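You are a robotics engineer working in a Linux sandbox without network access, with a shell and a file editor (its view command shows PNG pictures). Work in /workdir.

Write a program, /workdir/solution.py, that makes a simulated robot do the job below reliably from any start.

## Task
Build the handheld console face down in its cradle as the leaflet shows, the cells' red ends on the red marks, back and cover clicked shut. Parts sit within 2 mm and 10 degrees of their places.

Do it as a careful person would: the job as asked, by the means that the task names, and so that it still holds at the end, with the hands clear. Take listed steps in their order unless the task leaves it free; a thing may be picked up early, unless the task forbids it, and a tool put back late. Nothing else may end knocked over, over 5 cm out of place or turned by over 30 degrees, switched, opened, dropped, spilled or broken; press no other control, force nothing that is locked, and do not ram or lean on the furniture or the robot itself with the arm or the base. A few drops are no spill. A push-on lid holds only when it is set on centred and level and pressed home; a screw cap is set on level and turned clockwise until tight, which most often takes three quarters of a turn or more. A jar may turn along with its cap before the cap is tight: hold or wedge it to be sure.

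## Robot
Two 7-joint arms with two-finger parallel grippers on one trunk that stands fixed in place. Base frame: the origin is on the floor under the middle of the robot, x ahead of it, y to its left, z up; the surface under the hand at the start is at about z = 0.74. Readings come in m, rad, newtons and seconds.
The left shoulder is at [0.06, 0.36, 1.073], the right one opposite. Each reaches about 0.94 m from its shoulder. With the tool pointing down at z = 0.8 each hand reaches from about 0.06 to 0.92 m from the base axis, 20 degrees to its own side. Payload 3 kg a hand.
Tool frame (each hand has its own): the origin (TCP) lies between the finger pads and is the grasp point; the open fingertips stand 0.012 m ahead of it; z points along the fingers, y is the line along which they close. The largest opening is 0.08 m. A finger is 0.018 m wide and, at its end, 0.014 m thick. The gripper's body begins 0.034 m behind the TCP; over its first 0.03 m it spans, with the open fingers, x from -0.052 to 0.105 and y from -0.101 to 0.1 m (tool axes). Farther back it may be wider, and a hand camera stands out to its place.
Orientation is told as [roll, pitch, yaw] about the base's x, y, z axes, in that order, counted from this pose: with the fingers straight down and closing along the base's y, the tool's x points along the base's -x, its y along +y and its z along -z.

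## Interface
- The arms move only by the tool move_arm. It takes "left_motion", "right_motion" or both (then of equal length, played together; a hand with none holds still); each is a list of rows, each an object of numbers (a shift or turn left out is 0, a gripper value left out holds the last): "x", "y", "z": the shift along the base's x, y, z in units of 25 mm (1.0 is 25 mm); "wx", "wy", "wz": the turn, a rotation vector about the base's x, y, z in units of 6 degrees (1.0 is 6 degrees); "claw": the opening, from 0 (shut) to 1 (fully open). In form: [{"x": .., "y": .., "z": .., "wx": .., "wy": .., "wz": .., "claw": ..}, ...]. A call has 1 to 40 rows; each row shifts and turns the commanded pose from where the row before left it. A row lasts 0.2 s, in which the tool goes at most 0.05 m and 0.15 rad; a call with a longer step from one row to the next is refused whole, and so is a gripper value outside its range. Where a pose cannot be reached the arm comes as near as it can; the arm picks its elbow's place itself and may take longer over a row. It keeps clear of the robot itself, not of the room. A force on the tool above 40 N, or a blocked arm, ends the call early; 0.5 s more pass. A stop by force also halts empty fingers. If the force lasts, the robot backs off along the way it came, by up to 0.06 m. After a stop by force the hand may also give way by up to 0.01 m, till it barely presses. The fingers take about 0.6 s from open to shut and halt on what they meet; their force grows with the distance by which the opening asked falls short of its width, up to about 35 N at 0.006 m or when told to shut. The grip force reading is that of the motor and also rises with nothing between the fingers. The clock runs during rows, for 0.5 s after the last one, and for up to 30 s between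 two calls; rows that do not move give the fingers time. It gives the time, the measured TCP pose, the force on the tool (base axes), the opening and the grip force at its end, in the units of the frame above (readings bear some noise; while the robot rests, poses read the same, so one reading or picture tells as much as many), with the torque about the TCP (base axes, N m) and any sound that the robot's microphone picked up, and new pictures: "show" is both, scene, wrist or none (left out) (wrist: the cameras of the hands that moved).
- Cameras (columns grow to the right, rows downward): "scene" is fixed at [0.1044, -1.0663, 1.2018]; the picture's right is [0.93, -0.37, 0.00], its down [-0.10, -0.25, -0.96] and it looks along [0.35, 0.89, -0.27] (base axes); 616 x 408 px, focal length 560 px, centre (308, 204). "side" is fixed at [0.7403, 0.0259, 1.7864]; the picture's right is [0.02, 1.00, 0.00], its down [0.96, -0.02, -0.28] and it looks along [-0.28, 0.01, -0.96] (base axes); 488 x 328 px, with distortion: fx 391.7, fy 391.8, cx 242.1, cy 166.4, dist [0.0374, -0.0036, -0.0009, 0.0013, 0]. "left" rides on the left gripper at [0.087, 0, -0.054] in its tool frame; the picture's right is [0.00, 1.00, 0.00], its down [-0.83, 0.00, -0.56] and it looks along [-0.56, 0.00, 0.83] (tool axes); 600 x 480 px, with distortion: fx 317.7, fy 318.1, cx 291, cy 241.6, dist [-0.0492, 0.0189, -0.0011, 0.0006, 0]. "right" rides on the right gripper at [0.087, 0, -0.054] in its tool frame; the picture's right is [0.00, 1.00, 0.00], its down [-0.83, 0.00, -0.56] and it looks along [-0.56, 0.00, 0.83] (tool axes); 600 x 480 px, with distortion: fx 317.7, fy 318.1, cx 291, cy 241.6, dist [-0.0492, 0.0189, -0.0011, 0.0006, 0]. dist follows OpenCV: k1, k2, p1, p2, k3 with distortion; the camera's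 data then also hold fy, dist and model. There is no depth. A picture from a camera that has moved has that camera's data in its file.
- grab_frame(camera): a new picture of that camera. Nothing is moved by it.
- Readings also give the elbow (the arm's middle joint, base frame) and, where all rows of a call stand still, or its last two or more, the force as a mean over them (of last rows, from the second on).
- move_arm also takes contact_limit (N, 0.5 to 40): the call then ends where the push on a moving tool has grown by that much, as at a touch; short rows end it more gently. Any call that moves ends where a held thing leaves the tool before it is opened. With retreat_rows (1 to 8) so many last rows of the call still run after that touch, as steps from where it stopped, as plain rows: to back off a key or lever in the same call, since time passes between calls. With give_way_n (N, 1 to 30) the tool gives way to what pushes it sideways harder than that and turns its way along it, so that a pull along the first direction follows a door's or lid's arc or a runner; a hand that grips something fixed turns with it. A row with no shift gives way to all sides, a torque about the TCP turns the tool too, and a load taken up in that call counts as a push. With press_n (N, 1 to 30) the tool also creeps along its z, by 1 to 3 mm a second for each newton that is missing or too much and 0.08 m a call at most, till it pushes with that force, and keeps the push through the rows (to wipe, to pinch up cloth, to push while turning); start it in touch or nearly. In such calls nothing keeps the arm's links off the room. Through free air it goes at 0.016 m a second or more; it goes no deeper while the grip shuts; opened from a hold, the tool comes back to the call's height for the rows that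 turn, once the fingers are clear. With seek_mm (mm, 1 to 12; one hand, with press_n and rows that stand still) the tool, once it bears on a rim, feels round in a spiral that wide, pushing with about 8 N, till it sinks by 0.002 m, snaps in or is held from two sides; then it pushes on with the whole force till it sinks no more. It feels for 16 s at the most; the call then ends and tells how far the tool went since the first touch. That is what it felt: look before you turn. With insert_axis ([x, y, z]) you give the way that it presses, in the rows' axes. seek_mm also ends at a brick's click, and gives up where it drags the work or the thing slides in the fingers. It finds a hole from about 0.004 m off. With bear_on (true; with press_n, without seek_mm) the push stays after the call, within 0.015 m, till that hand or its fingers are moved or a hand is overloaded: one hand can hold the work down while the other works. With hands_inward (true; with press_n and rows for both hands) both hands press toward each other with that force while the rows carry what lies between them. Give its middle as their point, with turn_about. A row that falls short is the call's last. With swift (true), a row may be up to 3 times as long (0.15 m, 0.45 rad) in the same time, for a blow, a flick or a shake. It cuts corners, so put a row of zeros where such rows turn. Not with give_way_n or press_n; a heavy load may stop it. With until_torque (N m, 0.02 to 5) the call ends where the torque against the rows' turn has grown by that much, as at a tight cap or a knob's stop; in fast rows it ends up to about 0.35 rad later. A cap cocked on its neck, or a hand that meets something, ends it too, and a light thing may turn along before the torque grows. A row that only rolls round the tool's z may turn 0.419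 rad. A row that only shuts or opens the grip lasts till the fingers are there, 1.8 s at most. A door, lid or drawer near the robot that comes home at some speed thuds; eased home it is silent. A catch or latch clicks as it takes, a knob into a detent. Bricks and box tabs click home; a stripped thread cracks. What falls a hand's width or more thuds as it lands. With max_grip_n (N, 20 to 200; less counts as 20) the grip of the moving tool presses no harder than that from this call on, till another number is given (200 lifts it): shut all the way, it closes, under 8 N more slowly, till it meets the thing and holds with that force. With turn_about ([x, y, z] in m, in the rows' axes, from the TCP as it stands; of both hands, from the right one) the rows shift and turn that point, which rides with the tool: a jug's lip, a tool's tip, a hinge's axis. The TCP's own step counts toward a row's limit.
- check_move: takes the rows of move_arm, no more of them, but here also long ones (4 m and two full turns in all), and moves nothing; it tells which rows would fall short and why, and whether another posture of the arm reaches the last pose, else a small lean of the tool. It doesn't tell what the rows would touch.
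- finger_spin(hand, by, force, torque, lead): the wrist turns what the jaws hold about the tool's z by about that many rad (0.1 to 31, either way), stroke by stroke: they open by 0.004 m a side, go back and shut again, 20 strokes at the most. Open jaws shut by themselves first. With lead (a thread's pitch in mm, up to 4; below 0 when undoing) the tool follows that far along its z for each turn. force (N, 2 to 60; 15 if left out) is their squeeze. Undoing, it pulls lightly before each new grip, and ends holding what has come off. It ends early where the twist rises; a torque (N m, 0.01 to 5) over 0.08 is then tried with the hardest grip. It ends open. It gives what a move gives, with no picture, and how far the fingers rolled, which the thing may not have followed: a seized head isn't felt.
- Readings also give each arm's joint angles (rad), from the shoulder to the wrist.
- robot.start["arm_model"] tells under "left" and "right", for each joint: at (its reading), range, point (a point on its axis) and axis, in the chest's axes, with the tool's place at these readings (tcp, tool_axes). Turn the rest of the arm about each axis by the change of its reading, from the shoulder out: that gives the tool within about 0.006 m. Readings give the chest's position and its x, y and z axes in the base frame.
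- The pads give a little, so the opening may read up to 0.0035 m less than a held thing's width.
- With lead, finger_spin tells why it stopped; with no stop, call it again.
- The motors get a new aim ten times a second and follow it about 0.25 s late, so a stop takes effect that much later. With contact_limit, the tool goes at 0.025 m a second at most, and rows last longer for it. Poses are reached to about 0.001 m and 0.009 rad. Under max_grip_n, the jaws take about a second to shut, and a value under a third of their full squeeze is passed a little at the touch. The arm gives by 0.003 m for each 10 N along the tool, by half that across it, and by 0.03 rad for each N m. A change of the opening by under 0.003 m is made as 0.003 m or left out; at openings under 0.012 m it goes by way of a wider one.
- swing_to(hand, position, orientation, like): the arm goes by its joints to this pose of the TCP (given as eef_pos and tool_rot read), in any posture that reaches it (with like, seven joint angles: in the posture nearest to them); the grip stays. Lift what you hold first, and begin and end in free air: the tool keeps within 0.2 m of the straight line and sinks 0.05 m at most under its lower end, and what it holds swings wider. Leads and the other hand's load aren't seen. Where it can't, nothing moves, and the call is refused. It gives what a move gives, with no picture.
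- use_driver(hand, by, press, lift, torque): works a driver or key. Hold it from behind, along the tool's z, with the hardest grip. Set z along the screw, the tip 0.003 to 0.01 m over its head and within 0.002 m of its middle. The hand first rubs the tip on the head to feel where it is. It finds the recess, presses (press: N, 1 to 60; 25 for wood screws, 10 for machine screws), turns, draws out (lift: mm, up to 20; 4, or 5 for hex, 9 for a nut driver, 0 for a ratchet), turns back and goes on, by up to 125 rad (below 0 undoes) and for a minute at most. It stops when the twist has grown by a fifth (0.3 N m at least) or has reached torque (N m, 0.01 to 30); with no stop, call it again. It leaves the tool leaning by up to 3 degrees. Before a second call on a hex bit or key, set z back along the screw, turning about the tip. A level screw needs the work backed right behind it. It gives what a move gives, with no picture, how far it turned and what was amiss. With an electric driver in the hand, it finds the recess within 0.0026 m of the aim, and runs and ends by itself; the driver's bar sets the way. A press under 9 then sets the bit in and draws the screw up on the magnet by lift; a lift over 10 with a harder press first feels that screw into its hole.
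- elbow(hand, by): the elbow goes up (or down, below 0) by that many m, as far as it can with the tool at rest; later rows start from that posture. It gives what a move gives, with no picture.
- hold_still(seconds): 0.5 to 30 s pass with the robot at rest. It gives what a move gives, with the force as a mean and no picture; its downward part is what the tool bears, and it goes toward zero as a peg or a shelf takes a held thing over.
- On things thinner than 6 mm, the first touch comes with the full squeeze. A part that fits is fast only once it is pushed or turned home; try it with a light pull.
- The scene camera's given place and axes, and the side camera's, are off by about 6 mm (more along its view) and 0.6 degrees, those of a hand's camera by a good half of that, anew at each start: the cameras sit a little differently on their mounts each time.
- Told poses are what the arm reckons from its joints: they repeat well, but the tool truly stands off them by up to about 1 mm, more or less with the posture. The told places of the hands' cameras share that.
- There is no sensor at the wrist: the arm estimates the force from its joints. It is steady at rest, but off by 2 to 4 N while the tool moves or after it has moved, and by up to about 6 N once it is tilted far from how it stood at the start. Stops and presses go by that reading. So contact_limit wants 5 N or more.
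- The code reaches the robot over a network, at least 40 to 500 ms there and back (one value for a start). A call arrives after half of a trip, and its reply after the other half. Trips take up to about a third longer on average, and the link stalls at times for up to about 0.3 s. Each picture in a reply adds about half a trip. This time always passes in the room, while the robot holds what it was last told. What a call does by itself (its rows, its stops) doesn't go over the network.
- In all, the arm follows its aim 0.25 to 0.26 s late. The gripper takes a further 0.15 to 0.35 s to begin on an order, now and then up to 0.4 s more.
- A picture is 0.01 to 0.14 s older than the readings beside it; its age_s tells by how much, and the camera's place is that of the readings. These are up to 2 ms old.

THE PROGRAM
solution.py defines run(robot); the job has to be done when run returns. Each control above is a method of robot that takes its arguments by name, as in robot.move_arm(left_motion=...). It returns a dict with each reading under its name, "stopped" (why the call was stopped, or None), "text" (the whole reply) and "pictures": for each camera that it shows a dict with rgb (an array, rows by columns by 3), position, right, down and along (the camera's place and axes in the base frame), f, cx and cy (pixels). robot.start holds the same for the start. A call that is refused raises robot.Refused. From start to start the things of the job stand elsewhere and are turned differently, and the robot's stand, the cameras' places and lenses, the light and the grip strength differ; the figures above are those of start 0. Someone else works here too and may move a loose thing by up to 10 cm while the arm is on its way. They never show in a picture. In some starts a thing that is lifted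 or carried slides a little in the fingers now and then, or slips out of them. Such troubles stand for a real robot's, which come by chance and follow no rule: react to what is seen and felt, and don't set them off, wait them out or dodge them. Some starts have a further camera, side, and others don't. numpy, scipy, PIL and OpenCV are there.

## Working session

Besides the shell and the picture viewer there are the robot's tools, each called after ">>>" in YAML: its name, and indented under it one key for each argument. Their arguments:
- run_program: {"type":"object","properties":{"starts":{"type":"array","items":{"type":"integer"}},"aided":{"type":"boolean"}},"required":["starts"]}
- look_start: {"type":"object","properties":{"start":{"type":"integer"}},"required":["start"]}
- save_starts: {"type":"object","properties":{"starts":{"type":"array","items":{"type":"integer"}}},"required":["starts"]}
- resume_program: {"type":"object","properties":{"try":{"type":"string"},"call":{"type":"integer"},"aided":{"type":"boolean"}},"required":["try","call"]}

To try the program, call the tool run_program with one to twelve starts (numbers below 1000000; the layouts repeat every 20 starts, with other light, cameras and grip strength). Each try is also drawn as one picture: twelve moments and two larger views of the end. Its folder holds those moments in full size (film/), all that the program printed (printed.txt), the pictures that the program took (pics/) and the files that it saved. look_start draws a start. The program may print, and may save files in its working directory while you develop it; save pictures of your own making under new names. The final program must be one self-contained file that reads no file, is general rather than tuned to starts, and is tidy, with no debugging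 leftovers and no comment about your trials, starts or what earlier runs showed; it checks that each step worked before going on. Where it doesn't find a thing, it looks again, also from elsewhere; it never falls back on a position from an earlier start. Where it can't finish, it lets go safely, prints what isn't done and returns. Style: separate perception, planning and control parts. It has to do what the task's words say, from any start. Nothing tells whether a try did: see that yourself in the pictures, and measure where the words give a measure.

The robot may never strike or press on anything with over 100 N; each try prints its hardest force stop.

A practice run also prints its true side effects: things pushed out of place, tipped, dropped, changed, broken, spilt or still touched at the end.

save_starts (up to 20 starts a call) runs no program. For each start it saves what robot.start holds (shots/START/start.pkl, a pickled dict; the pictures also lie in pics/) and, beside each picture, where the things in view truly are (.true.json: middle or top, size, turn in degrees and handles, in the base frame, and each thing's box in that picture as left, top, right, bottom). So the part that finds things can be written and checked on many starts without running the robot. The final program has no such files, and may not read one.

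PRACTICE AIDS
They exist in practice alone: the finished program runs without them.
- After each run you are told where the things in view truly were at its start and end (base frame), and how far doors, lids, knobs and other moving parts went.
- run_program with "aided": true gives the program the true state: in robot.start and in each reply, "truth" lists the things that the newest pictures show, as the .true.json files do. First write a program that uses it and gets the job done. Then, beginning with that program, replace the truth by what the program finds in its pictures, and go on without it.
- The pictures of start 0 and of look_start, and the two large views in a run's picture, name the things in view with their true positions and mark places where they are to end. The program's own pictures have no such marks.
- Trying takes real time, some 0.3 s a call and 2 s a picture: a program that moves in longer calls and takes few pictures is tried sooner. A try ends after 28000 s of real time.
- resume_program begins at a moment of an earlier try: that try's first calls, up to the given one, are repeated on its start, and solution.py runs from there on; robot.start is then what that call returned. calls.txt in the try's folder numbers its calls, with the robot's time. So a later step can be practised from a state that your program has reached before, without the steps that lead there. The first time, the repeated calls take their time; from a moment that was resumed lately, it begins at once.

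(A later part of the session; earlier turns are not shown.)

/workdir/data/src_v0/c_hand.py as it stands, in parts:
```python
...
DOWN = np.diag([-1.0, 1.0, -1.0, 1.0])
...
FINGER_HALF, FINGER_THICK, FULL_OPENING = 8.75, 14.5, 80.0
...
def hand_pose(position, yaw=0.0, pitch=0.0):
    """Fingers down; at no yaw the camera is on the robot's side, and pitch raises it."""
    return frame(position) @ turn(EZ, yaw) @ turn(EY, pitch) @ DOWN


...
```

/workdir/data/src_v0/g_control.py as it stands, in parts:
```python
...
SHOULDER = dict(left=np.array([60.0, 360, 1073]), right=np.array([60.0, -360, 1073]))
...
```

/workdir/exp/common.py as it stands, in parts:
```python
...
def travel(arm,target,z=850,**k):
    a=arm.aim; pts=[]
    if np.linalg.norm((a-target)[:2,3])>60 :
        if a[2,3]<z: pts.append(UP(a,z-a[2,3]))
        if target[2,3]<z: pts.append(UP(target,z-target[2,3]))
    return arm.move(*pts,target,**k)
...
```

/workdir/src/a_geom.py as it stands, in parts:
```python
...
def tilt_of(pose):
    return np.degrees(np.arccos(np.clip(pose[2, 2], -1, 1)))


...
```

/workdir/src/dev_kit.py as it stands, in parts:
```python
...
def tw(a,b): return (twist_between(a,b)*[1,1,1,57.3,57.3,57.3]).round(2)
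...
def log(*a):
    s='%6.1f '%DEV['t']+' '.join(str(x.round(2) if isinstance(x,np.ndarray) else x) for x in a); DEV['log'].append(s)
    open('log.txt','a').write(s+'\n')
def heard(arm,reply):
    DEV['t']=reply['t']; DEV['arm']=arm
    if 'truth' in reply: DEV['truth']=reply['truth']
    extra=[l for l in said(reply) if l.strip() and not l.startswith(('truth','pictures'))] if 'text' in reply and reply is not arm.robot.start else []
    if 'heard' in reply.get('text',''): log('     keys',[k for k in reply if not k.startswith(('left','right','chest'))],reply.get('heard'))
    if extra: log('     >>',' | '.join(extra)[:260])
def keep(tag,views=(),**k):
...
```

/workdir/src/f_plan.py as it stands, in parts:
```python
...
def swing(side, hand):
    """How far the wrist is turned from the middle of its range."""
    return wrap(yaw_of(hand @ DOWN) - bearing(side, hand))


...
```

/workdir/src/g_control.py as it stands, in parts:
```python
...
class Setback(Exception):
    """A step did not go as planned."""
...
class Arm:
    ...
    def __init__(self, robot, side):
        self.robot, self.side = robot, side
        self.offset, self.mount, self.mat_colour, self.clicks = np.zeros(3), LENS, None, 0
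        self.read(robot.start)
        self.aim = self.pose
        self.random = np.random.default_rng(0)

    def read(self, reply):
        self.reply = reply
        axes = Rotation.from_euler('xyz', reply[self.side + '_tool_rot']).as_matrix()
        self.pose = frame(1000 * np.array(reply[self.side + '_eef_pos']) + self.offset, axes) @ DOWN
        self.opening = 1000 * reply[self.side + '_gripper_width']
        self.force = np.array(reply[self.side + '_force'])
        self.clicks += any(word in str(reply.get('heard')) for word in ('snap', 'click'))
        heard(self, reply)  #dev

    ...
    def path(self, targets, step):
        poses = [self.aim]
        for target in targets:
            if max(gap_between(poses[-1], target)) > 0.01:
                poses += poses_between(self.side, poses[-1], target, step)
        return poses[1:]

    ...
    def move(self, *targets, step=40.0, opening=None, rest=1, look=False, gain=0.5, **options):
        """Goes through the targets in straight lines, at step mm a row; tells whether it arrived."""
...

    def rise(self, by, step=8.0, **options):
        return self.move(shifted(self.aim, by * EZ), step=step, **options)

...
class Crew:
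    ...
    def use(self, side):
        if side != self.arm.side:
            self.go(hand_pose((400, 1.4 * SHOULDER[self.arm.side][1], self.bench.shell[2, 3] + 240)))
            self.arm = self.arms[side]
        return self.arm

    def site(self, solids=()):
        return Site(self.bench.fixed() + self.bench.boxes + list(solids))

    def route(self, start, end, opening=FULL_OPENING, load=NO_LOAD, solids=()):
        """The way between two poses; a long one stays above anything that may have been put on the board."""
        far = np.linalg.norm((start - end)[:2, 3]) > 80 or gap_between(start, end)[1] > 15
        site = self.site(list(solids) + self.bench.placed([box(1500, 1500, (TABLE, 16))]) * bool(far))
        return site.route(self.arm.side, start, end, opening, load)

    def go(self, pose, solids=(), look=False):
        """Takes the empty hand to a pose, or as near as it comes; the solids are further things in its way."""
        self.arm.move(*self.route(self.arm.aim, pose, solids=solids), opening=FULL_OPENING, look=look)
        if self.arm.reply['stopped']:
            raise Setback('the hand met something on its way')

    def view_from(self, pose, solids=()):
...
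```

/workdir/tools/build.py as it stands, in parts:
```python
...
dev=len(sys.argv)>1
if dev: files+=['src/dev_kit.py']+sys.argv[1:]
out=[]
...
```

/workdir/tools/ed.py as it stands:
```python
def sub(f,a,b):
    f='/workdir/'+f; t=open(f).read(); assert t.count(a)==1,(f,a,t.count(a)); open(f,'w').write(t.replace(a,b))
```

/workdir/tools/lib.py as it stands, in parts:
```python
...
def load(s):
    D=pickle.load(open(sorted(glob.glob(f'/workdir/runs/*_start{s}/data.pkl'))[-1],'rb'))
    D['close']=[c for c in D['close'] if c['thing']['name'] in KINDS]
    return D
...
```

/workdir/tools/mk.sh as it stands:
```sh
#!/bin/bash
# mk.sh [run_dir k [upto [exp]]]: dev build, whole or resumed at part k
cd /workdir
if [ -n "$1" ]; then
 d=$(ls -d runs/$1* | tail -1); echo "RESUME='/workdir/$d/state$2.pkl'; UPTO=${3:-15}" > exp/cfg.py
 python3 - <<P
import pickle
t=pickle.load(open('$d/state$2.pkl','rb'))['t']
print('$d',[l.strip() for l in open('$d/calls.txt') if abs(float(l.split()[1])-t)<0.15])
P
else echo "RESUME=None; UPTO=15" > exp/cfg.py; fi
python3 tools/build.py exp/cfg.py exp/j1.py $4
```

```bash
cd /workdir && cat src/h_scout.py src/i_job.py
```

```text
from g_control import *

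# ======================================================================
# Control: looking round the bench.
# ======================================================================


def apart(a, b):
    return np.linalg.norm((a - b)[:2])


class Scout:
    """Takes the cameras where they are needed, and keeps the bench's picture up to date."""

    def __init__(self, crew):
        self.crew, self.bench = crew, crew.bench
        self.overview, self.emptied = [], []

    def get_bearings(self):
        """Finds the front shell and gauges both cameras on it."""
        height = self.bench.shell[2, 3]
        for side, x, y in (('right', 620, 0), ('left', 620, 120), ('right', 620, -160), ('left', 520, 0)):
            self.crew.use(side)
            likeness, shell = spot_shell(self.crew.view_from(looking(np.array([x, y, height]), 400, 0, 12)), height)
            if likeness > 0.5:
                self.bench.shell = shell
                self.bench.shell = self.gauge('right')
                error = (self.gauge('left') - self.bench.shell)[:3, 3]
                log('left off by', error)  #dev
                self.crew.arm.correct(-error)
                return
        raise Setback('the front shell was not found')

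    def gauge(self, side):
        """Measures how an arm's camera is mounted, and gives the shell's pose as that arm reckons it."""
        arm = self.crew.use(side)
        for distance in (175, 195, 160):
            poses = viewpoints(side, self.crew.site(), arm.aim, carry(self.bench.shell, 5 * EZ), distance, 6, 0.4)
            views = [self.crew.view_from(pose) for pose in poses]
            shell, arm.mount, support = shell_and_mount(views, self.bench.shell, LENS)
            if support > 0.3:
                arm.mat_colour = mat_colour(views[0], shell)
                error = self.feel_board(self.clear_place([side])) - BOARD - shell[2, 3]
                log(side, 'shell', shell[:3, 3], round(yaw_of(shell), 2), 'support %.2f' % support, 'touch-vision %.2f' % error, tw(LENS, arm.mount))  #dev
                shell, arm.mount = calibrate(views, FRONT_SHELL, shifted(shell, error * EZ), shifted(arm.mount, -error * EZ),
                                             (3, 3, 2, 2), 0.01)
                log('   then', shell[:3, 3], tw(LENS, arm.mount))  #dev
                return shell
        raise Setback('the front shell could not be measured')

    def feel_board(self, place):
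        """The height of the board at a place, felt with shut fingertips."""
        arm = self.crew.arm
        hand = hand_pose(place + TIP * EZ)
        hand = hand @ turn(EZ, swing(arm.side, hand) / 2)
        self.crew.go(shifted(hand, 12 * EZ))
        arm.move(shifted(hand, 4 * EZ), step=4, opening=0, rest=3)
        free = arm.force[2]
        for depth in (3, 5, 7):
            arm.move(shifted(hand, -depth * EZ), step=0.7, rest=2, gain=0)
            height, pressed = arm.pose[2, 3] - TIP, arm.force[2] > free + 4
            log('   touch', depth, round(height, 2), round(free, 1), arm.force)  #dev
            if pressed:
                break
        arm.move(shifted(hand, 15 * EZ), step=8)
        if not pressed:
            raise Setback('the board was not felt')
        return height

    def look_down(self, place, distance, screens=()):
        poses = self.crew.viewpoints(place, distance, 1)
        if not poses:
            raise Setback('a place cannot be seen')
        view = self.crew.view_from(poses[0])
        self.bench.note(view, screens)
        return view

    def is_clear(self, place, room, screens=()):
        self.look_down(place, 190, screens)
        return all(solid.distance(place + 3 * EZ) > room for solid in self.bench.boxes)

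    def clear_place(self, sides):
        """A place on the board with nothing round it."""
        side = self.crew.arm.side
        for room in (40, 40, 35, 30, 25, 25):
            place = free_places(self.bench, sides, self.bench.shell[:3, 3])[0]
            if self.is_clear(place, room):
                self.crew.use(side)
                return place
        raise Setback('the board has no free place')

    def survey(self):
        """Looks over the whole bench from above."""
        self.overview, self.emptied = [], []
        for side in sorted(SHOULDER, key=lambda s: s != self.crew.arm.side):
            arm = self.crew.use(side)
            for x, y in ((-130, 100), (60, 100), (60, 300), (-130, 300)):
                target = carry(self.bench.shell, (x, y * np.sign(SHOULDER[side][1]), BOARD))
                for pose in viewpoints(side, self.crew.site(), arm.aim, target, 290, 1):
                    self.overview.append(self.crew.view_from(pose))
                    self.bench.note(self.overview[-1])
        keep('survey', views=self.overview)  #dev

    def leads(self, part):
        """The places where the last survey showed something like the part, the likeliest first."""
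        places = []
        for spot in sorted(sum((self.bench.spots(view, part) for view in self.overview), []), key=lambda s: s.doubt):
            if spot.doubt < 1.5 and all(apart(spot.middle, place) > 20 for place in places + self.emptied):
                places.append(spot.middle)
        return places[:4]

    def find(self, part, likely_place, expected):
        """The part's pose, or None. It is sought at its likely place first, then ever more closely all over the bench."""
        for count, least in ((3, 0.45), (5, 0.4), (6, 0.28)):
            mistaken = []
            for place in [likely_place] * (likely_place is not None) + self.leads(part):
                sighting = self.examine(part, place, expected if place is likely_place else None, count, mistaken)
                if sighting and sighting.support + 0.1 * sighting.worth > least:
                    return self.bench.rested(part, sighting.pose)
            self.survey()
        return None

    def examine(self, part, place, expected, count, mistaken):
        """The best sighting, from so many sides, of what looks most like the part near a place; or None."""
        radius, screens = part.shape.radius, self.bench.screens_for(part, place)
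        for _ in range(3):
            top = self.look_down(place, 160 + radius)
            spots = [spot for spot in self.bench.spots(top, part, screens)
                     if spot.doubt < 1.3 and all(apart(spot.middle, other) > 12 for other in mistaken)]
            if not spots:
                log('  nothing at', place - self.bench.shell[:3, 3]); keep('nothing', part=part.name, views=[top])  #dev
                return None
            spot = min(spots, key=lambda s: s.doubt + apart(s.middle, place) / 200)
            step, place = apart(spot.middle, place), spot.middle
            if step < 25:
                break
        mistaken.append(place)
        views, outlines, arm = [top], [spot.outline], self.crew.arm
        for pose in viewpoints(arm.side, self.crew.site(), arm.aim, place, 110 + radius, count)[1:]:
            view = self.crew.view_from(pose)
            near = [spot for spot in self.bench.spots(view, part, screens) if apart(spot.middle, place) < 12 + radius / 2]
            if near:
                views.append(view)
                outlines.append(min(near, key=lambda s: apart(s.middle, place)).outline)
        if len(views) < 2:
            log('  lost from sight at', place - self.bench.shell[:3, 3])  #dev
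            return None
        sighting = locate(views, outlines, part, place, self.bench.blockers(place, radius), expected)[0]
        self.bench.note(top, part.shape.placed(sighting.pose))
        log('  seen', arm.side, carry(inverse(self.bench.shell), sighting.pose[:3, 3]).round(1), 'tilt %.0f doubt %.2f sup %.2f worth %.2f n%d' % (tilt_of(sighting.pose), spot.doubt, sighting.support, sighting.worth, len(views)), off_truth(part, sighting.pose)); keep('seen', part=part.name, views=views, pose=sighting.pose, outlines=outlines, place=place, expected=expected)  #dev
        return sighting

    def close_pair(self, hand, solids=()):
        """Two pictures taken with the hand turned as at this pose, the second from just over it."""
        site, side = self.crew.site(solids), self.crew.arm.side

        def lifted(pose):
            return shifted(pose, max(0, 4 - site.headroom(pose)) * EZ)

        near = lifted(hand)
        options = [lifted(near @ frame(step)) for step in ((-55, 0, -15), (-30, 0, -40), (0, 0, -60), (20, 0, -30))]
        far = next((pose for pose in options if in_reach(side, pose) and gap_between(pose, near)[0] < 90), near)
        return [self.crew.view_from(far, solids), self.crew.view_from(near, solids)]

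    def seat_sighting(self, part):
        """The pose, told from its seat, at which the part shows best there, and its support."""
        seat = self.bench.shell @ part.seat
        poses = self.crew.viewpoints(carry(seat, part.size[2] * EZ), 115 + part.shape.radius, 3)
        views = [self.crew.view_from(pose, part.shape.placed(shifted(seat, 8 * EZ))) for pose in poses]
        shell = self.bench.shell_in(views, part.shape.placed(seat))[0]
        seat, blockers = shell @ part.seat, self.bench.at(shell).blockers(seat[:3, 3], part.shape.radius)
        pose, support = pose_near(views, part, seat, blockers)
        keep('check', part=part.name, views=views, pose=pose, shell=shell)  #dev
        return inverse(seat) @ pose, support
from h_scout import *

# ======================================================================
# Control: the job.
# ======================================================================

TABLE_HEIGHT = 740.0
GRIP_FORCE, TOUCH_FORCE, HARDEST_PRESS = 20, 7, 30


class Fitter:
    """Gets one part into its seat. `place` and `expected` tell where and how it should be lying."""

    def __init__(self, scout, part):
        self.scout, self.crew, self.bench, self.part = scout, scout.crew, scout.bench, part
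        self.place = self.expected = None
        self.moves = self.bumps = 0
        self.clicked = False

    def install(self):
        """Finds the part and seats it, by way of a better place if need be; tells whether it ended in its seat."""
        for _ in range(20):
            try:
                pose = self.scout.find(self.part, self.place, self.expected)
                if pose is None:
                    return False
                self.expect(pose)
                if self.is_near_seat(inverse(self.bench.shell @ self.part.seat) @ pose, self.part.lodges):
                    if self.finish():
                        return True
                transfer = self.plan(pose)
                self.carry_out(pose, transfer)
                if transfer.seats and self.finish():
                    return True
            except Setback as setback:
                log('  SETBACK', setback)  #dev
                self.crew.arm.rise(20)
        return False

    def expect(self, pose):
        self.place, self.expected = carry(pose, self.part.middle), pose

    def plan(self, pose):
        """The best transfer that the arm can follow."""
        bench, leeway = self.bench, 1.5 + 2 * max(0, self.moves - 1)
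        for boxes, margin in ((bench.boxes, 2.5 + self.bumps), (bench.boxes, 1.0), ([], 1.0)):
            planner = Planner(bench, self.part, pose, self.crew.arm.side, boxes, margin)
            for transfer in islice(planner.transfers(lambda: free_places(bench, SHOULDER, self.place), leeway), 12):
                arm = self.crew.use(transfer.side)
                take, put = pose @ transfer.grasp, bench.shell @ transfer.goal @ transfer.grasp
                over = [shifted(hand, 40 * EZ) for hand in (take, put)]
                if arm.can_follow([over[0], take, *over, shifted(put, transfer.drop * EZ)]):
                    log('  plan', 'SEAT' if transfer.seats else 'restage', arm.side, 'w', transfer.hold.width, 'open', transfer.opening, 'lean %.0f>%.0f' % (tilt_of(take @ DOWN), tilt_of(put @ DOWN)), 'yaw %.0f>%.0f' % (yaw_of(take @ DOWN), yaw_of(put @ DOWN)), 'drop %.1f' % transfer.drop, 'tcp', transfer.grasp[:3, 3].round(1), 'noboxes' * (boxes is not self.bench.boxes), 'tight' * (margin < 2))  #dev
                    return transfer
                log('  cannot follow', arm.side)  #dev
        raise Setback('no grasp was found')

    def carry_out(self, pose, transfer):
        part, shell = self.part, self.bench.shell
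        if transfer.seats:
            views = self.scout.close_pair(shifted(shell @ transfer.goal @ transfer.grasp, transfer.drop * EZ), part.shape.placed(pose))
            shell, support = self.bench.shell_in(views, part.shape.placed(pose))
            log('   shell', tw(self.bench.shell, shell), '%.2f' % support); keep('shell', part=part.name, views=views, shell=shell)  #dev
        elif not self.scout.is_clear(carry(shell @ transfer.goal, part.middle), part.shape.radius + 5, part.shape.placed(pose)):
            raise Setback('the place is taken')
        self.crew.use(transfer.side)
        pose, held = self.pick(pose, transfer)
        self.moves += 1
        try:
            self.put(shell @ transfer.goal, transfer, held)
        except Setback:
            if self.is_holding(transfer.hold):
                self.put_back(pose, transfer.hold, held)
            raise

    def is_holding(self, hold):
        arm = self.crew.arm
        return -4.5 < arm.opening - hold.width < 1.5 and 'left the tool' not in (arm.reply['stopped'] or '')

    def carry_along(self, route, held, step):
        arm = self.crew.arm
        if not arm.move(*route, step=step, look=True):
            self.expect(arm.pose @ held)
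            self.place[2], self.expected = self.bench.ground(self.place) + self.part.middle[2], None
            raise Setback('the part was lost')

    def pick(self, pose, transfer):
        """Takes the part and lifts it; gives the pose in which it lay and its pose in the hand."""
        arm, part, hold = self.crew.arm, self.part, transfer.hold
        views = self.scout.close_pair(pose @ transfer.grasp, part.shape.placed(pose))
        before = pose  #dev
        pose, support = fit(views, part.shape, pose, stiffness((1.5, 1.5, 0.03, 0.03, 0.03, 1)), (5, 4, 3, 2, 2, 2),
                            self.bench.blockers(self.place, part.shape.radius))
        log('   refined', tw(before, pose), '%.2f' % support); keep('pair', part=part.name, views=views, pose=pose, before=before)  #dev
        if support < 0.22:
            raise Setback('the part is not where it was')
        hand = pose @ transfer.grasp
        arm.move(shifted(hand, (arm.aim[2, 3] - hand[2, 3]) * EZ), opening=transfer.opening, rest=4)
        if not arm.move(hand, step=2, contact_limit=TOUCH_FORCE):
            self.bumps += 1
            raise Setback('the fingers met something on their way down')
        arm.settle(hand, np.zeros(3), (0.9, 0.35))
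        held = shifted(inverse(transfer.grasp), carry(inverse(arm.pose), hand[:3, 3]) * (1, 0, 1))
        arm.grip(hold.closing, max_grip_n=GRIP_FORCE)
        log('   gripped %.1f of %.1f' % (arm.opening, hold.width), arm.reply[arm.side + '_gripper_force']); keep('gripped', part=part.name, views=[arm.view()], pose=arm.view().hand @ held)  #dev
        if not self.is_holding(hold):
            arm.grip(transfer.opening)
            raise Setback('the fingers did not close on the part')
        self.scout.emptied.append(self.place)
        self.carry_along([shifted(arm.aim, 18 * EZ)], held, 6)
        view = arm.view()
        seen, support = as_gripped(view, part, hold, held)
        log('   lifted', tw(held, seen), '%.2f' % support, '%.1f' % arm.opening); keep('lifted', part=part.name, views=[view], pose=view.hand @ seen, held=held)  #dev
        return pose, seen

    def put(self, goal, transfer, held):
        """Brings the held part to its goal and lets go of it."""
        arm, part, hold = self.crew.arm, self.part, transfer.hold
        site, hand = Site(self.bench.fixed(), goal[:3, 3]), goal @ inverse(held)
        drop = max(transfer.seats * part.lodges, -site.room(hand, hold.width, released(hold)), 0)
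        entry = max(drop, 0.3 - site.fine.room(carry(goal, part.skin)))
        self.carry_along(self.crew.route(arm.aim, shifted(hand, (entry + 5) * EZ), arm.opening, carry(held, part.skin[::3])), held, 25)
        view = arm.view()
        seen, support = as_carried(view, part, hold, held)
        log('   hover', tw(held, seen), '%.2f' % support, '%.1f' % arm.opening, 'entry %.1f drop %.1f' % (entry, drop)); keep('hover', part=part.name, views=[view], pose=view.hand @ seen, held=held)  #dev
        if transfer.seats and slid(part, held, seen):
            raise Setback('the part has slid in the fingers')
        self.expect(goal)
        if transfer.seats:
            arm.settle(shifted(hand, entry * EZ), held[:3, 3], (0.25, 0.4))
        if entry > drop + 0.5 or not transfer.seats:
            arm.move(shifted(hand, drop * EZ), step=1.5, contact_limit=TOUCH_FORCE)
        log('   down', tw(hand, arm.pose), arm.force); keep('down', part=part.name, views=[arm.view()], pose=arm.view().hand @ held)  #dev
        if transfer.seats and arm.pose[2, 3] > hand[2, 3] + drop + 2:
            raise Setback('the part did not go in')
        self.let_go(hold)

    def put_back(self, pose, hold, held):
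        """Sets the held part down where it lay, or on the board if that was in the console."""
        arm, part = self.crew.arm, self.part
        if self.bench.on_console(pose[:3, 3]):
            place = free_places(self.bench, [arm.side], self.place)[0]
            pose = shifted(pose, place - np.r_[carry(pose, part.middle)[:2], carry(pose, part.skin)[:, 2].min()])
        hand = pose @ inverse(held)
        self.carry_along(self.crew.route(arm.aim, shifted(hand, 14 * EZ), arm.opening, carry(held, part.skin[::3])), held, 25)
        arm.move(hand, step=1.5, contact_limit=TOUCH_FORCE)
        self.expect(pose)
        self.let_go(hold)

    def let_go(self, hold):
        self.crew.arm.grip(released(hold))
        self.crew.arm.rise(20)

    def is_near_seat(self, error, lodging):
        """Whether a pose, told from the seat, is that of a part in its seat or lodged over it by up to that height."""
        x, y, z = carry(error, self.part.middle) - self.part.middle
        return np.hypot(x, y) < 2 and -1.5 < z < lodging + 1.3 and self.part.angle_between(np.eye(4), error) < 9

    def finish(self):
        """Checks that the part is in its seat, having pushed it home if it is one that clicks."""
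        for lodging in (self.part.lodges, 0)[:1 + bool(self.part.lodges)]:
            if self.part.lodges and not lodging:
                self.press()
            error, support = self.scout.seat_sighting(self.part)
            log('  CHECK', (carry(error, self.part.middle) - self.part.middle).round(2), tw(np.eye(4), error)[3:].round(1), '%.2f' % support, off_truth(self.part, self.bench.shell @ self.part.seat))  #dev
            if support < 0.3 or not self.is_near_seat(error, lodging):
                log('  NOT SEATED')  #dev
                return False
        return self.clicked or not self.part.lodges

    def press(self):
        """Pushes on the part with shut fingertips, ever harder till it clicks."""
        arm, part = self.crew.arm, self.part
        top = carry(self.bench.shell @ part.seat, (part.crown + part.lodges + TIP) * EZ)
        hands = [hand_pose(top, yaw_of(self.bench.shell) + yaw) for yaw in (0, 180)]
        hand = min(hands, key=lambda pose: abs(swing(arm.side, pose)))
        self.crew.go(shifted(hand, 15 * EZ))
        arm.move(shifted(hand, 6 * EZ), step=3, opening=0, rest=4)
        clicks = arm.clicks
        arm.move(shifted(hand, -2 * EZ), step=1.5, contact_limit=TOUCH_FORCE)
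        for force in (12, 24, HARDEST_PRESS):
            if arm.clicks == clicks:
                arm.play([{}] * 10, press_n=force)
                log('   pressed', force, tw(hand, arm.pose)[:3], arm.force)  #dev
        arm.back_off(25)
        self.clicked |= arm.clicks > clicks
```

>>> resume_program:
  try: "015_start5"
  call: 469
  aided: true

```text
start 5: the program ran to its end; ended at 1228 s after 61 calls; force stops 0; side effects: none; picture: runs/016_start5/film.png
truly, at the start (base frame, m): cross key middle [0.404, -0.097, 0.759], turned -27.0 degrees; round key middle [0.424, -0.168, 0.759], turned -1.0 degrees; round key middle [0.501, -0.003, 0.759], turned 59.0 degrees; start key strip middle [0.467, -0.389, 0.745], turned 116.0 degrees; shoulder key middle [0.508, 0.115, 0.759], turned -2.0 degrees; shoulder key middle [0.467, -0.097, 0.759], turned 93.0 degrees; rubber pad middle [0.572, -0.189, 0.764], turned -90.0 degrees; rubber pad middle [0.572, -0.289, 0.764], turned -90.0 degrees; screen module middle [0.657, -0.199, 0.764], turned -90.0 degrees; loudspeaker middle [0.69, -0.111, 0.758], turned -167.0 degrees; circuit board middle [0.542, 0.221, 0.767], turned -90.0 degrees; back shell middle [0.647, 0.221, 0.765], turned -90.0 degrees; penlight cell middle [0.446, 0.166, 0.766], turned -90.0 degrees; penlight cell middle [0.446, 0.076, 0.766], turned -90.0 degrees; cell cover middle [0.42, 0.348, 0.761], turned -29.0 degrees; front shell middle [0.587, -0.009, 0.77], turned -90.0 degrees
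truly, at the end (base frame, m): shoulder key middle [0.625, 0.044, 0.768], turned -90.0 degrees; shoulder key middle [0.625, -0.064, 0.768], turned -90.0 degrees; circuit board middle [0.587, -0.01, 0.778], turned -90.0 degrees; back shell middle [0.587, -0.01, 0.786], turned -90.0 degrees; cell cover middle [0.587, -0.01, 0.795], turned -90.0 degrees; patch lead middle [0.455, -0.506, 0.743]; patch lead middle [0.455, 0.483, 0.743]; patch lead middle [0.456, 0.551, 0.743]; patch lead middle [0.455, -0.575, 0.743]; power plug middle [0.549, 0.504, 0.746], turned -90.0 degrees; phono plug middle [0.548, -0.485, 0.746], turned -90.0 degrees; phono plug middle [0.548, -0.527, 0.746], turned -90.0 degrees; phono plug middle [0.548, 0.53, 0.746], turned -90.0 degrees; power plug middle [0.549, 0.462, 0.746], turned -90.0 degrees; monitor plug middle [0.551, -0.555, 0.746], turned -90.0 degrees; phono plug middle [0.548, 0.572, 0.746], turned -90.0 degrees
15 parts, t 1227.6 setbacks 1
```

```bash
cd /workdir && cut -c1-260 runs/016_start5/log.txt
```

```text
1088.1 COVER
1098.6   seen left [-166.7  354.9   -8.2] tilt 19 doubt 0.07 sup 0.58 worth 3.20 n3 TRUE [0.1 0.3 0.9] tilt 18
1098.6   plan restage left w 64 open 73 lean 19>0 yaw -119>180 drop 0.0 tcp [ 0.   0.  17.2]  
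1103.5    SHORT left [432.07 194.29 851.5 ] [ -5.48 109.32  -8.28  -2.35  18.87  14.38] -119 [-2.213, -0.103, 2.85, 2.761, 1.082, -0.031, -3.648]
1103.5   SETBACK the place is taken
1115.5   seen left [-166.6  355.5   -8.4] tilt 18 doubt 0.09 sup 0.65 worth 5.04 n3 TRUE [0.2 0.  1. ] tilt 18
1115.5   plan restage left w 44 open 53 lean 18>0 yaw -29>-90 drop 0.0 tcp [ 0.   0.  17.2]  
1128.1    refined [-0.21 -0.04 -0.02 -0.01 -0.   -0.13] 0.51
1130.9    settle 0 [0.39 0.02 0.31] [-0.04  0.05  0.18]
1132.7    gripped 43.2 of 44.0 17.5
1135.2    lifted [ 0.01 -0.15  2.84  0.09 -0.56 -0.07] 0.59 43.2
1140.4    hover [ 0.11 -0.01 -0.04  0.1   0.18 -0.1 ] 0.63 43.2 entry 0.5 drop 0.0
1142.2    down [-0.16  0.24  0.2  -0.16 -0.13 -0.23] [-1.1 -0.3 -0.7]
1155.7   seen left [-130.2  -19.4   -6.8] tilt 0 doubt 0.06 sup 0.60 worth 4.32 n3 TRUE [0.9 0.6 1. ] tilt 0
1155.7   plan SEAT left w 64 open 73 lean 0>0 yaw -180>180 drop 0.0 tcp [ 0.   0.  17.2]  
1160.9    shell [ 0.11 -0.11 -0.32 -0.07 -0.22  0.01] 0.47
1165.0    refined [ 0.31  0.43 -0.01 -0.   -0.   -0.05] 0.51
1168.4    settle 0 [ 0.15  0.14 -0.19] [ 0.12  0.   -0.09]
1170.2    gripped 63.8 of 64.0 19.2
1172.8    lifted [ 0.   -0.09 -0.43 -0.17  0.57 -0.05] 0.65 63.8
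1175.8    hover [ 0.05  0.02  0.04 -0.03  0.21 -0.13] 0.60 63.8 entry 15.3 drop 1.2
1184.5    settle 7 [-0.06  0.09  0.37] [ 0.13 -0.18 -0.16]
1187.3    down [ 0.09 -0.25  1.74  0.13 -0.23 -0.16] [-1.4 -0.4  1.6]
1199.0   CHECK [ 0.4  -0.01  2.46] [-0.4 -2.9  0.4] 0.37 TRUE [ 0.7 -0.8  1.1] tilt 0
1210.1    pressed 12 [ 0.35 -0.75 -0.3 ] [-3.   2.5 13.4]
1212.7      keys ['stopped', 'text', 't', 'heard', 'truth', 'pictures'] snap
1212.7      >> heard: snap
1212.7    pressed 24 [ 0.15 -0.85 -1.4 ] [-6.8  5.6 23.9]
1223.0   CHECK [-0.04 -0.22  0.96] [-0.2  1.4 -0. ] 0.42 TRUE [ 0.7 -0.8  0.1] tilt 0
```

View /workdir/runs/016_start5/film.png

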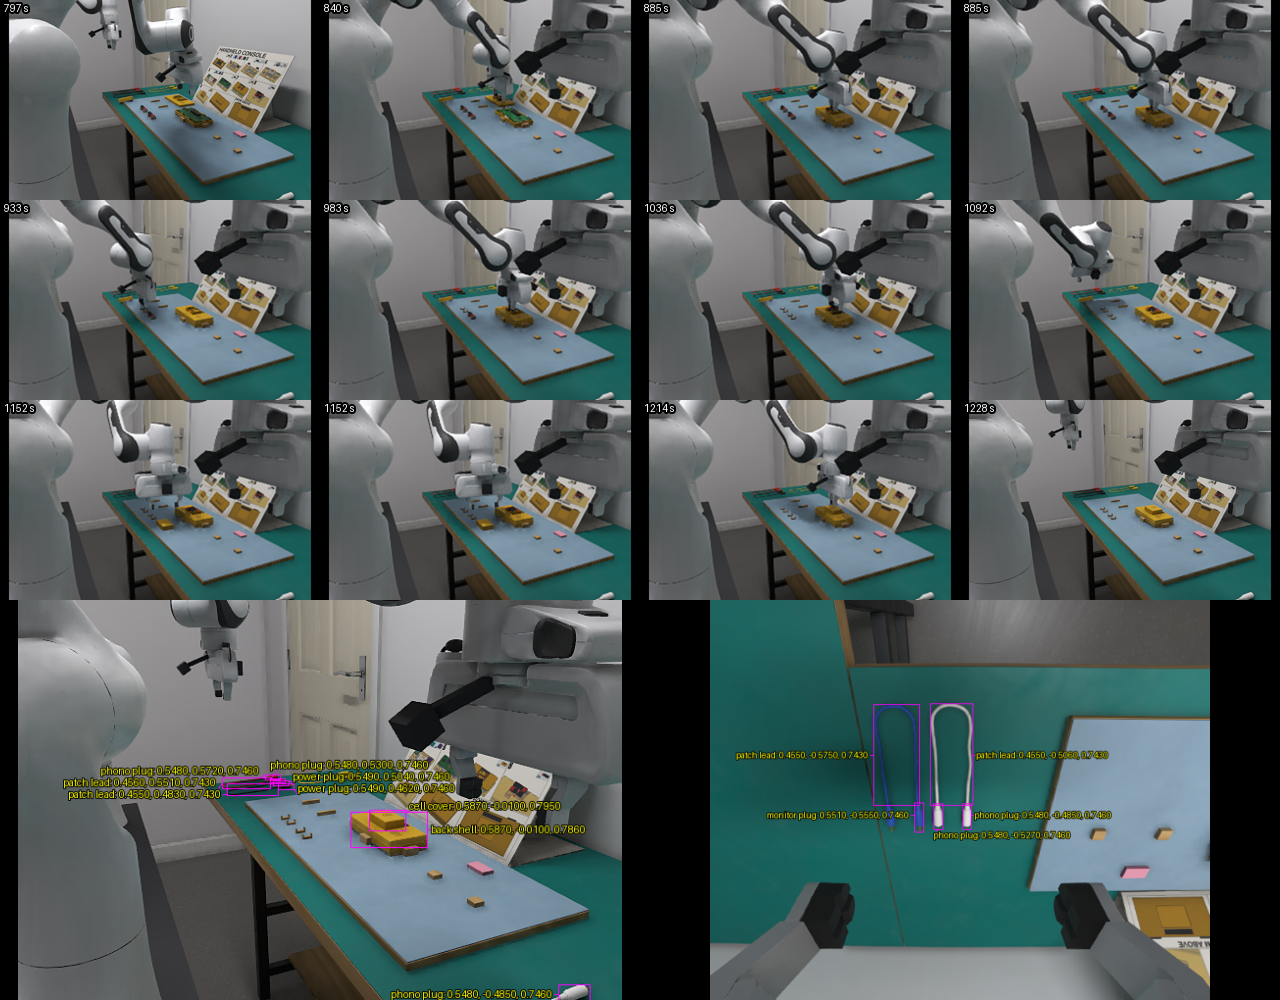

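```bash
cd /workdir && python3 - <<'P'
import pickle,glob,numpy as np
np.set_printoptions(precision=3,suppress=True,linewidth=170)
s=pickle.load(open('shots/0/start.pkl','rb'))
for side in ('left','right'):
    m=s['arm_model'][side]
    print(side, type(m), list(m.keys()) if isinstance(m,dict) else '')
    for k,v in m.items(): print(k,v)
for k in range(0,20):
    try:
        s=pickle.load(open('shots/%d/start.pkl'%k,'rb')); print(k,s['left_joint angles'],s['right_joint angles'],s['chest position'])
    except Exception as e: print(k,e)
P
head -5 runs/016_start5/calls.txt; tail -3 runs/016_start5/calls.txt
```

```text
left <class 'dict'> ['at', 'range', 'point', 'axis', 'slides', 'tcp', 'tool_axes']
at [0.13998, -0.16371, 0.09948, 2.19807, 0.0178, 1.10689, 0.23003]
range [[-2.86234, 2.86234], [-1.72788, 1.72788], [-2.86234, 2.86234], [0.10472, 3.03687], [-2.86234, 2.86234], [-0.57596, 3.12414], [-3.64774, 2.07694]]
point [[0.06, 0.36, 0.0], [0.06, 0.36, 0.0], [0.009, 0.3672, 0.3118], [0.0881, 0.3478, 0.3252], [0.458, 0.2596, 0.227], [0.458, 0.2596, 0.227], [0.5436, 0.2396, 0.1199]]
axis [[0.0, 0.0, -1.0], [0.1394, 0.9902, 0.0], [0.1614, -0.0227, -0.9866], [0.2359, 0.9717, 0.0162], [-0.8706, 0.2039, 0.4478], [0.2282, 0.9736, 0.0003], [0.0003, -0.0004, 1.0]]
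slides [False, False, False, False, False, False, False]
tcp [0.5436, 0.2396, 0.0199]
tool_axes [[-1.0, 0.0001, 0.0003], [0.0001, 1.0, 0.0004], [-0.0003, 0.0004, -1.0]]
right <class 'dict'> ['at', 'range', 'point', 'axis', 'slides', 'tcp', 'tool_axes']
at [0.36565, -0.08919, 0.09093, 2.36021, 0.00977, 0.869, 0.4468]
range [[-2.86234, 2.86234], [-1.72788, 1.72788], [-2.86234, 2.86234], [0.10472, 3.03687], [-2.86234, 2.86234], [-0.57596, 3.12414], [-3.64774, 2.07694]]
point [[0.06, -0.36, 0.0], [0.06, -0.36, 0.0], [0.0337, -0.3701, 0.3147], [0.1075, -0.3338, 0.3221], [0.4194, -0.1824, 0.1376], [0.4194, -0.1824, 0.1376], [0.4988, -0.1441, 0.0307]]
axis [[0.0, 0.0, 1.0], [-0.3576, 0.9339, 0.0], [-0.0831, -0.0318, 0.996], [-0.4406, 0.8977, -0.0081], [0.6885, 0.3321, -0.6447], [-0.4349, 0.9005, -0.0006], [0.0014, -0.0001, -1.0]]
slides [False, False, False, False, False, False, False]
tcp [0.4989, -0.1441, -0.0693]
tool_axes [[-1.0, -0.0032, -0.0014], [-0.0032, 1.0, -0.0001], [0.0014, -0.0001, -1.0]]
0 [0.14, -0.164, 0.099, 2.197, 0.017, 1.107, 0.23] [0.365, -0.089, 0.091, 2.36, 0.01, 0.869, 0.447] [-0.0, 0.0, 1.0731]
1 [0.545, -0.031, 0.094, 2.182, 0.003, 0.99, 0.637] [-0.187, -0.363, -0.002, 2.403, -0.002, 1.101, -0.188] [0.0001, -0.0001, 1.0729]
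2 [0.178, -0.082, 0.099, 2.363, 0.01, 0.862, 0.269] [0.077, -0.136, 0.059, 2.169, 0.009, 1.108, 0.131] [0.0001, 0.0001, 1.0729]
3 [0.414, -0.099, 0.094, 2.18, 0.01, 1.061, 0.503] [0.007, -0.363, 0.059, 2.597, 0.026, 0.908, 0.047] [-0.0001, -0.0001, 1.0733]
4 [0.171, 0.138, 0.089, 2.072, -0.014, 0.932, 0.269] [-0.035, -0.298, 0.009, 2.433, 0.003, 1.005, -0.028] [0.0, -0.0003, 1.073]
5 [0.368, 0.122, 0.122, 2.101, -0.019, 0.918, 0.499] [-0.003, -0.471, 0.082, 2.466, 0.042, 1.147, 0.052] [-0.0001, 0.0001, 1.073]
6 [0.15, -0.037, 0.082, 2.068, 0.003, 1.11, 0.23] [0.173, -0.319, 0.133, 2.382, 0.047, 1.077, 0.278] [-0.0003, -0.0001, 1.073]
7 [0.206, 0.199, 0.117, 1.953, -0.028, 0.991, 0.335] [0.012, -0.244, 0.024, 2.475, 0.007, 0.911, 0.033] [0.0002, 0.0, 1.073]
8 [0.375, -0.106, 0.089, 2.292, 0.012, 0.956, 0.457] [0.049, -0.093, 0.042, 2.166, 0.005, 1.068, 0.087] [-0.0001, 0.0, 1.0731]
9 [0.054, -0.003, 0.051, 2.072, 0.0, 1.072, 0.106] [0.105, -0.307, 0.106, 2.351, 0.037, 1.098, 0.188] [-0.0001, 0.0001, 1.073]
10 [0.246, 0.264, 0.112, 1.923, -0.035, 0.955, 0.375] [0.117, -0.244, 0.089, 2.281, 0.024, 1.103, 0.194] [-0.0002, -0.0001, 1.0729]
11 [0.321, -0.073, 0.084, 2.126, 0.007, 1.089, 0.401] [-0.124, -0.227, -0.009, 2.347, -0.002, 1.021, -0.131] [0.0001, -0.0001, 1.0728]
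12 [0.253, 0.005, 0.091, 2.248, 0.0, 0.888, 0.344] [0.159, -0.309, 0.138, 2.555, 0.054, 0.894, 0.257] [0.0001, 0.0, 1.073]
13 [0.222, -0.093, 0.096, 2.224, 0.01, 1.011, 0.311] [0.106, 0.182, 0.047, 1.993, -0.01, 0.969, 0.159] [0.0001, -0.0, 1.073]
14 [0.154, 0.185, 0.075, 1.944, -0.016, 1.012, 0.236] [0.087, -0.021, 0.045, 2.274, 0.002, 0.888, 0.134] [-0.0001, -0.0001, 1.0728]
15 [0.253, -0.188, 0.093, 2.22, 0.019, 1.108, 0.335] [0.031, -0.414, 0.007, 2.513, 0.003, 1.044, 0.038] [0.0002, 0.0, 1.0731]
16 [0.244, 0.284, 0.129, 1.635, -0.038, 1.225, 0.382] [-0.021, -0.26, 0.014, 2.539, 0.005, 0.862, -0.01] [0.0001, 0.0001, 1.073]
17 [0.194, 0.154, 0.086, 1.915, -0.016, 1.075, 0.286] [0.08, -0.26, 0.08, 2.309, 0.024, 1.093, 0.148] [0.0, -0.0002, 1.0729]
18 [0.215, -0.012, 0.098, 2.26, 0.002, 0.892, 0.311] [0.122, -0.272, 0.12, 2.356, 0.037, 1.056, 0.222] [-0.0001, 0.0001, 1.0728]
19 [0.323, 0.387, 0.075, 1.621, -0.031, 1.134, 0.405] [0.047, -0.503, 0.08, 2.581, 0.045, 1.061, 0.096] [0.0001, 0.0002, 1.073]
1 3.2 s move_arm
2 6.1 s move_arm
3 9.0 s move_arm
4 15.7 s move_arm
5 19.0 s move_arm
528 1219.7 s move_arm
529 1223.0 s move_arm
530 1227.6 s move_arm
```

```bash
cd /workdir && python3 - <<'P'
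import sys; sys.path.insert(0,'tools')
from ed import sub
f='src/g_control.py'
sub(f,"""        self.aim = self.pose
        self.random =""","""        self.aim, self.easy_posture = self.pose, self.joints
        self.random =""")
sub(f,"""        self.force = np.array(reply[self.side + '_force'])
""","""        self.force, self.joints = np.array(reply[self.side + '_force']), list(reply[self.side + '_joint angles'])
""")
sub(f,"""    def rise(self, by, step=8.0, **options):""","""    def is_wound_up(self):
        \"\"\"Whether the upper arm has rolled so far that it nears its stop.\"\"\"
        return abs(self.joints[2]) > 1.6

    def unwind(self, pose):
        \"\"\"Swings to a pose in free air, in the posture that the arm began in.\"\"\"
        log('   UNWIND', self.joints)  #dev
        self.read(self.robot.swing_to(hand=self.side, position=((pose[:3, 3] - self.offset) / 1000).tolist(), like=self.easy_posture,
                                      orientation=Rotation.from_matrix((pose @ DOWN)[:3, :3]).as_euler('xyz').tolist()))
        self.aim = self.pose
        log('   to', self.joints, tw(pose, self.pose))  #dev

    def rise(self, by, step=8.0, **options):""")
sub(f,"""        if side != self.arm.side:
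            self.go(hand_pose((400, 1.4 * SHOULDER[self.arm.side][1], self.bench.shell[2, 3] + 240)))
            self.arm = self.arms[side]
        return self.arm
""","""        if side != self.arm.side:
            self.park()
            self.arm = self.arms[side]
        return self.arm

    def park(self):
        pose = hand_pose((400, 1.4 * SHOULDER[self.arm.side][1], self.bench.shell[2, 3] + 240))
        self.travel(pose)
        if self.arm.is_wound_up():
            self.arm.unwind(pose)
""")
sub(f,"""    def go(self, pose, solids=(), look=False):
        \"\"\"Takes the empty hand to a pose, or as near as it comes; the solids are further things in its way.\"\"\"
        self.arm.move(*self.route(self.arm.aim, pose, solids=solids), opening=FULL_OPENING, look=look)
        if self.arm.reply['stopped']:
            raise Setback('the hand met something on its way')
""","""    def travel(self, pose, solids=(), look=False):
        self.arm.move(*self.route(self.arm.aim, pose, solids=solids), opening=FULL_OPENING, look=look)
        if self.arm.reply['stopped']:
            raise Setback('the hand met something on its way')

    def go(self, pose, solids=(), look=False):
        \"\"\"Takes the empty hand to a pose, or as near as it comes; the solids are further things in its way.\"\"\"
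        if self.arm.is_wound_up():
            self.park()
        self.travel(pose, solids, look)
""")
f='src/dev_kit.py'
sub(f,"""    if 'heard' in reply.get('text',''): log('     keys',[k for k in reply if not k.startswith(('left','right','chest'))],reply.get('heard'))
""","""    open('joints.txt','a').write('%.1f %s %s %s\\n'%(reply['t'],arm.side,' '.join(map(str,arm.joints)),' '.join('%.0f'%x for x in (*arm.pose[:3,3],swing(arm.side,arm.pose),tilt_of(arm.pose@DOWN)))))
""")
P
tools/mk.sh
```

```text
built 1865 lines
```

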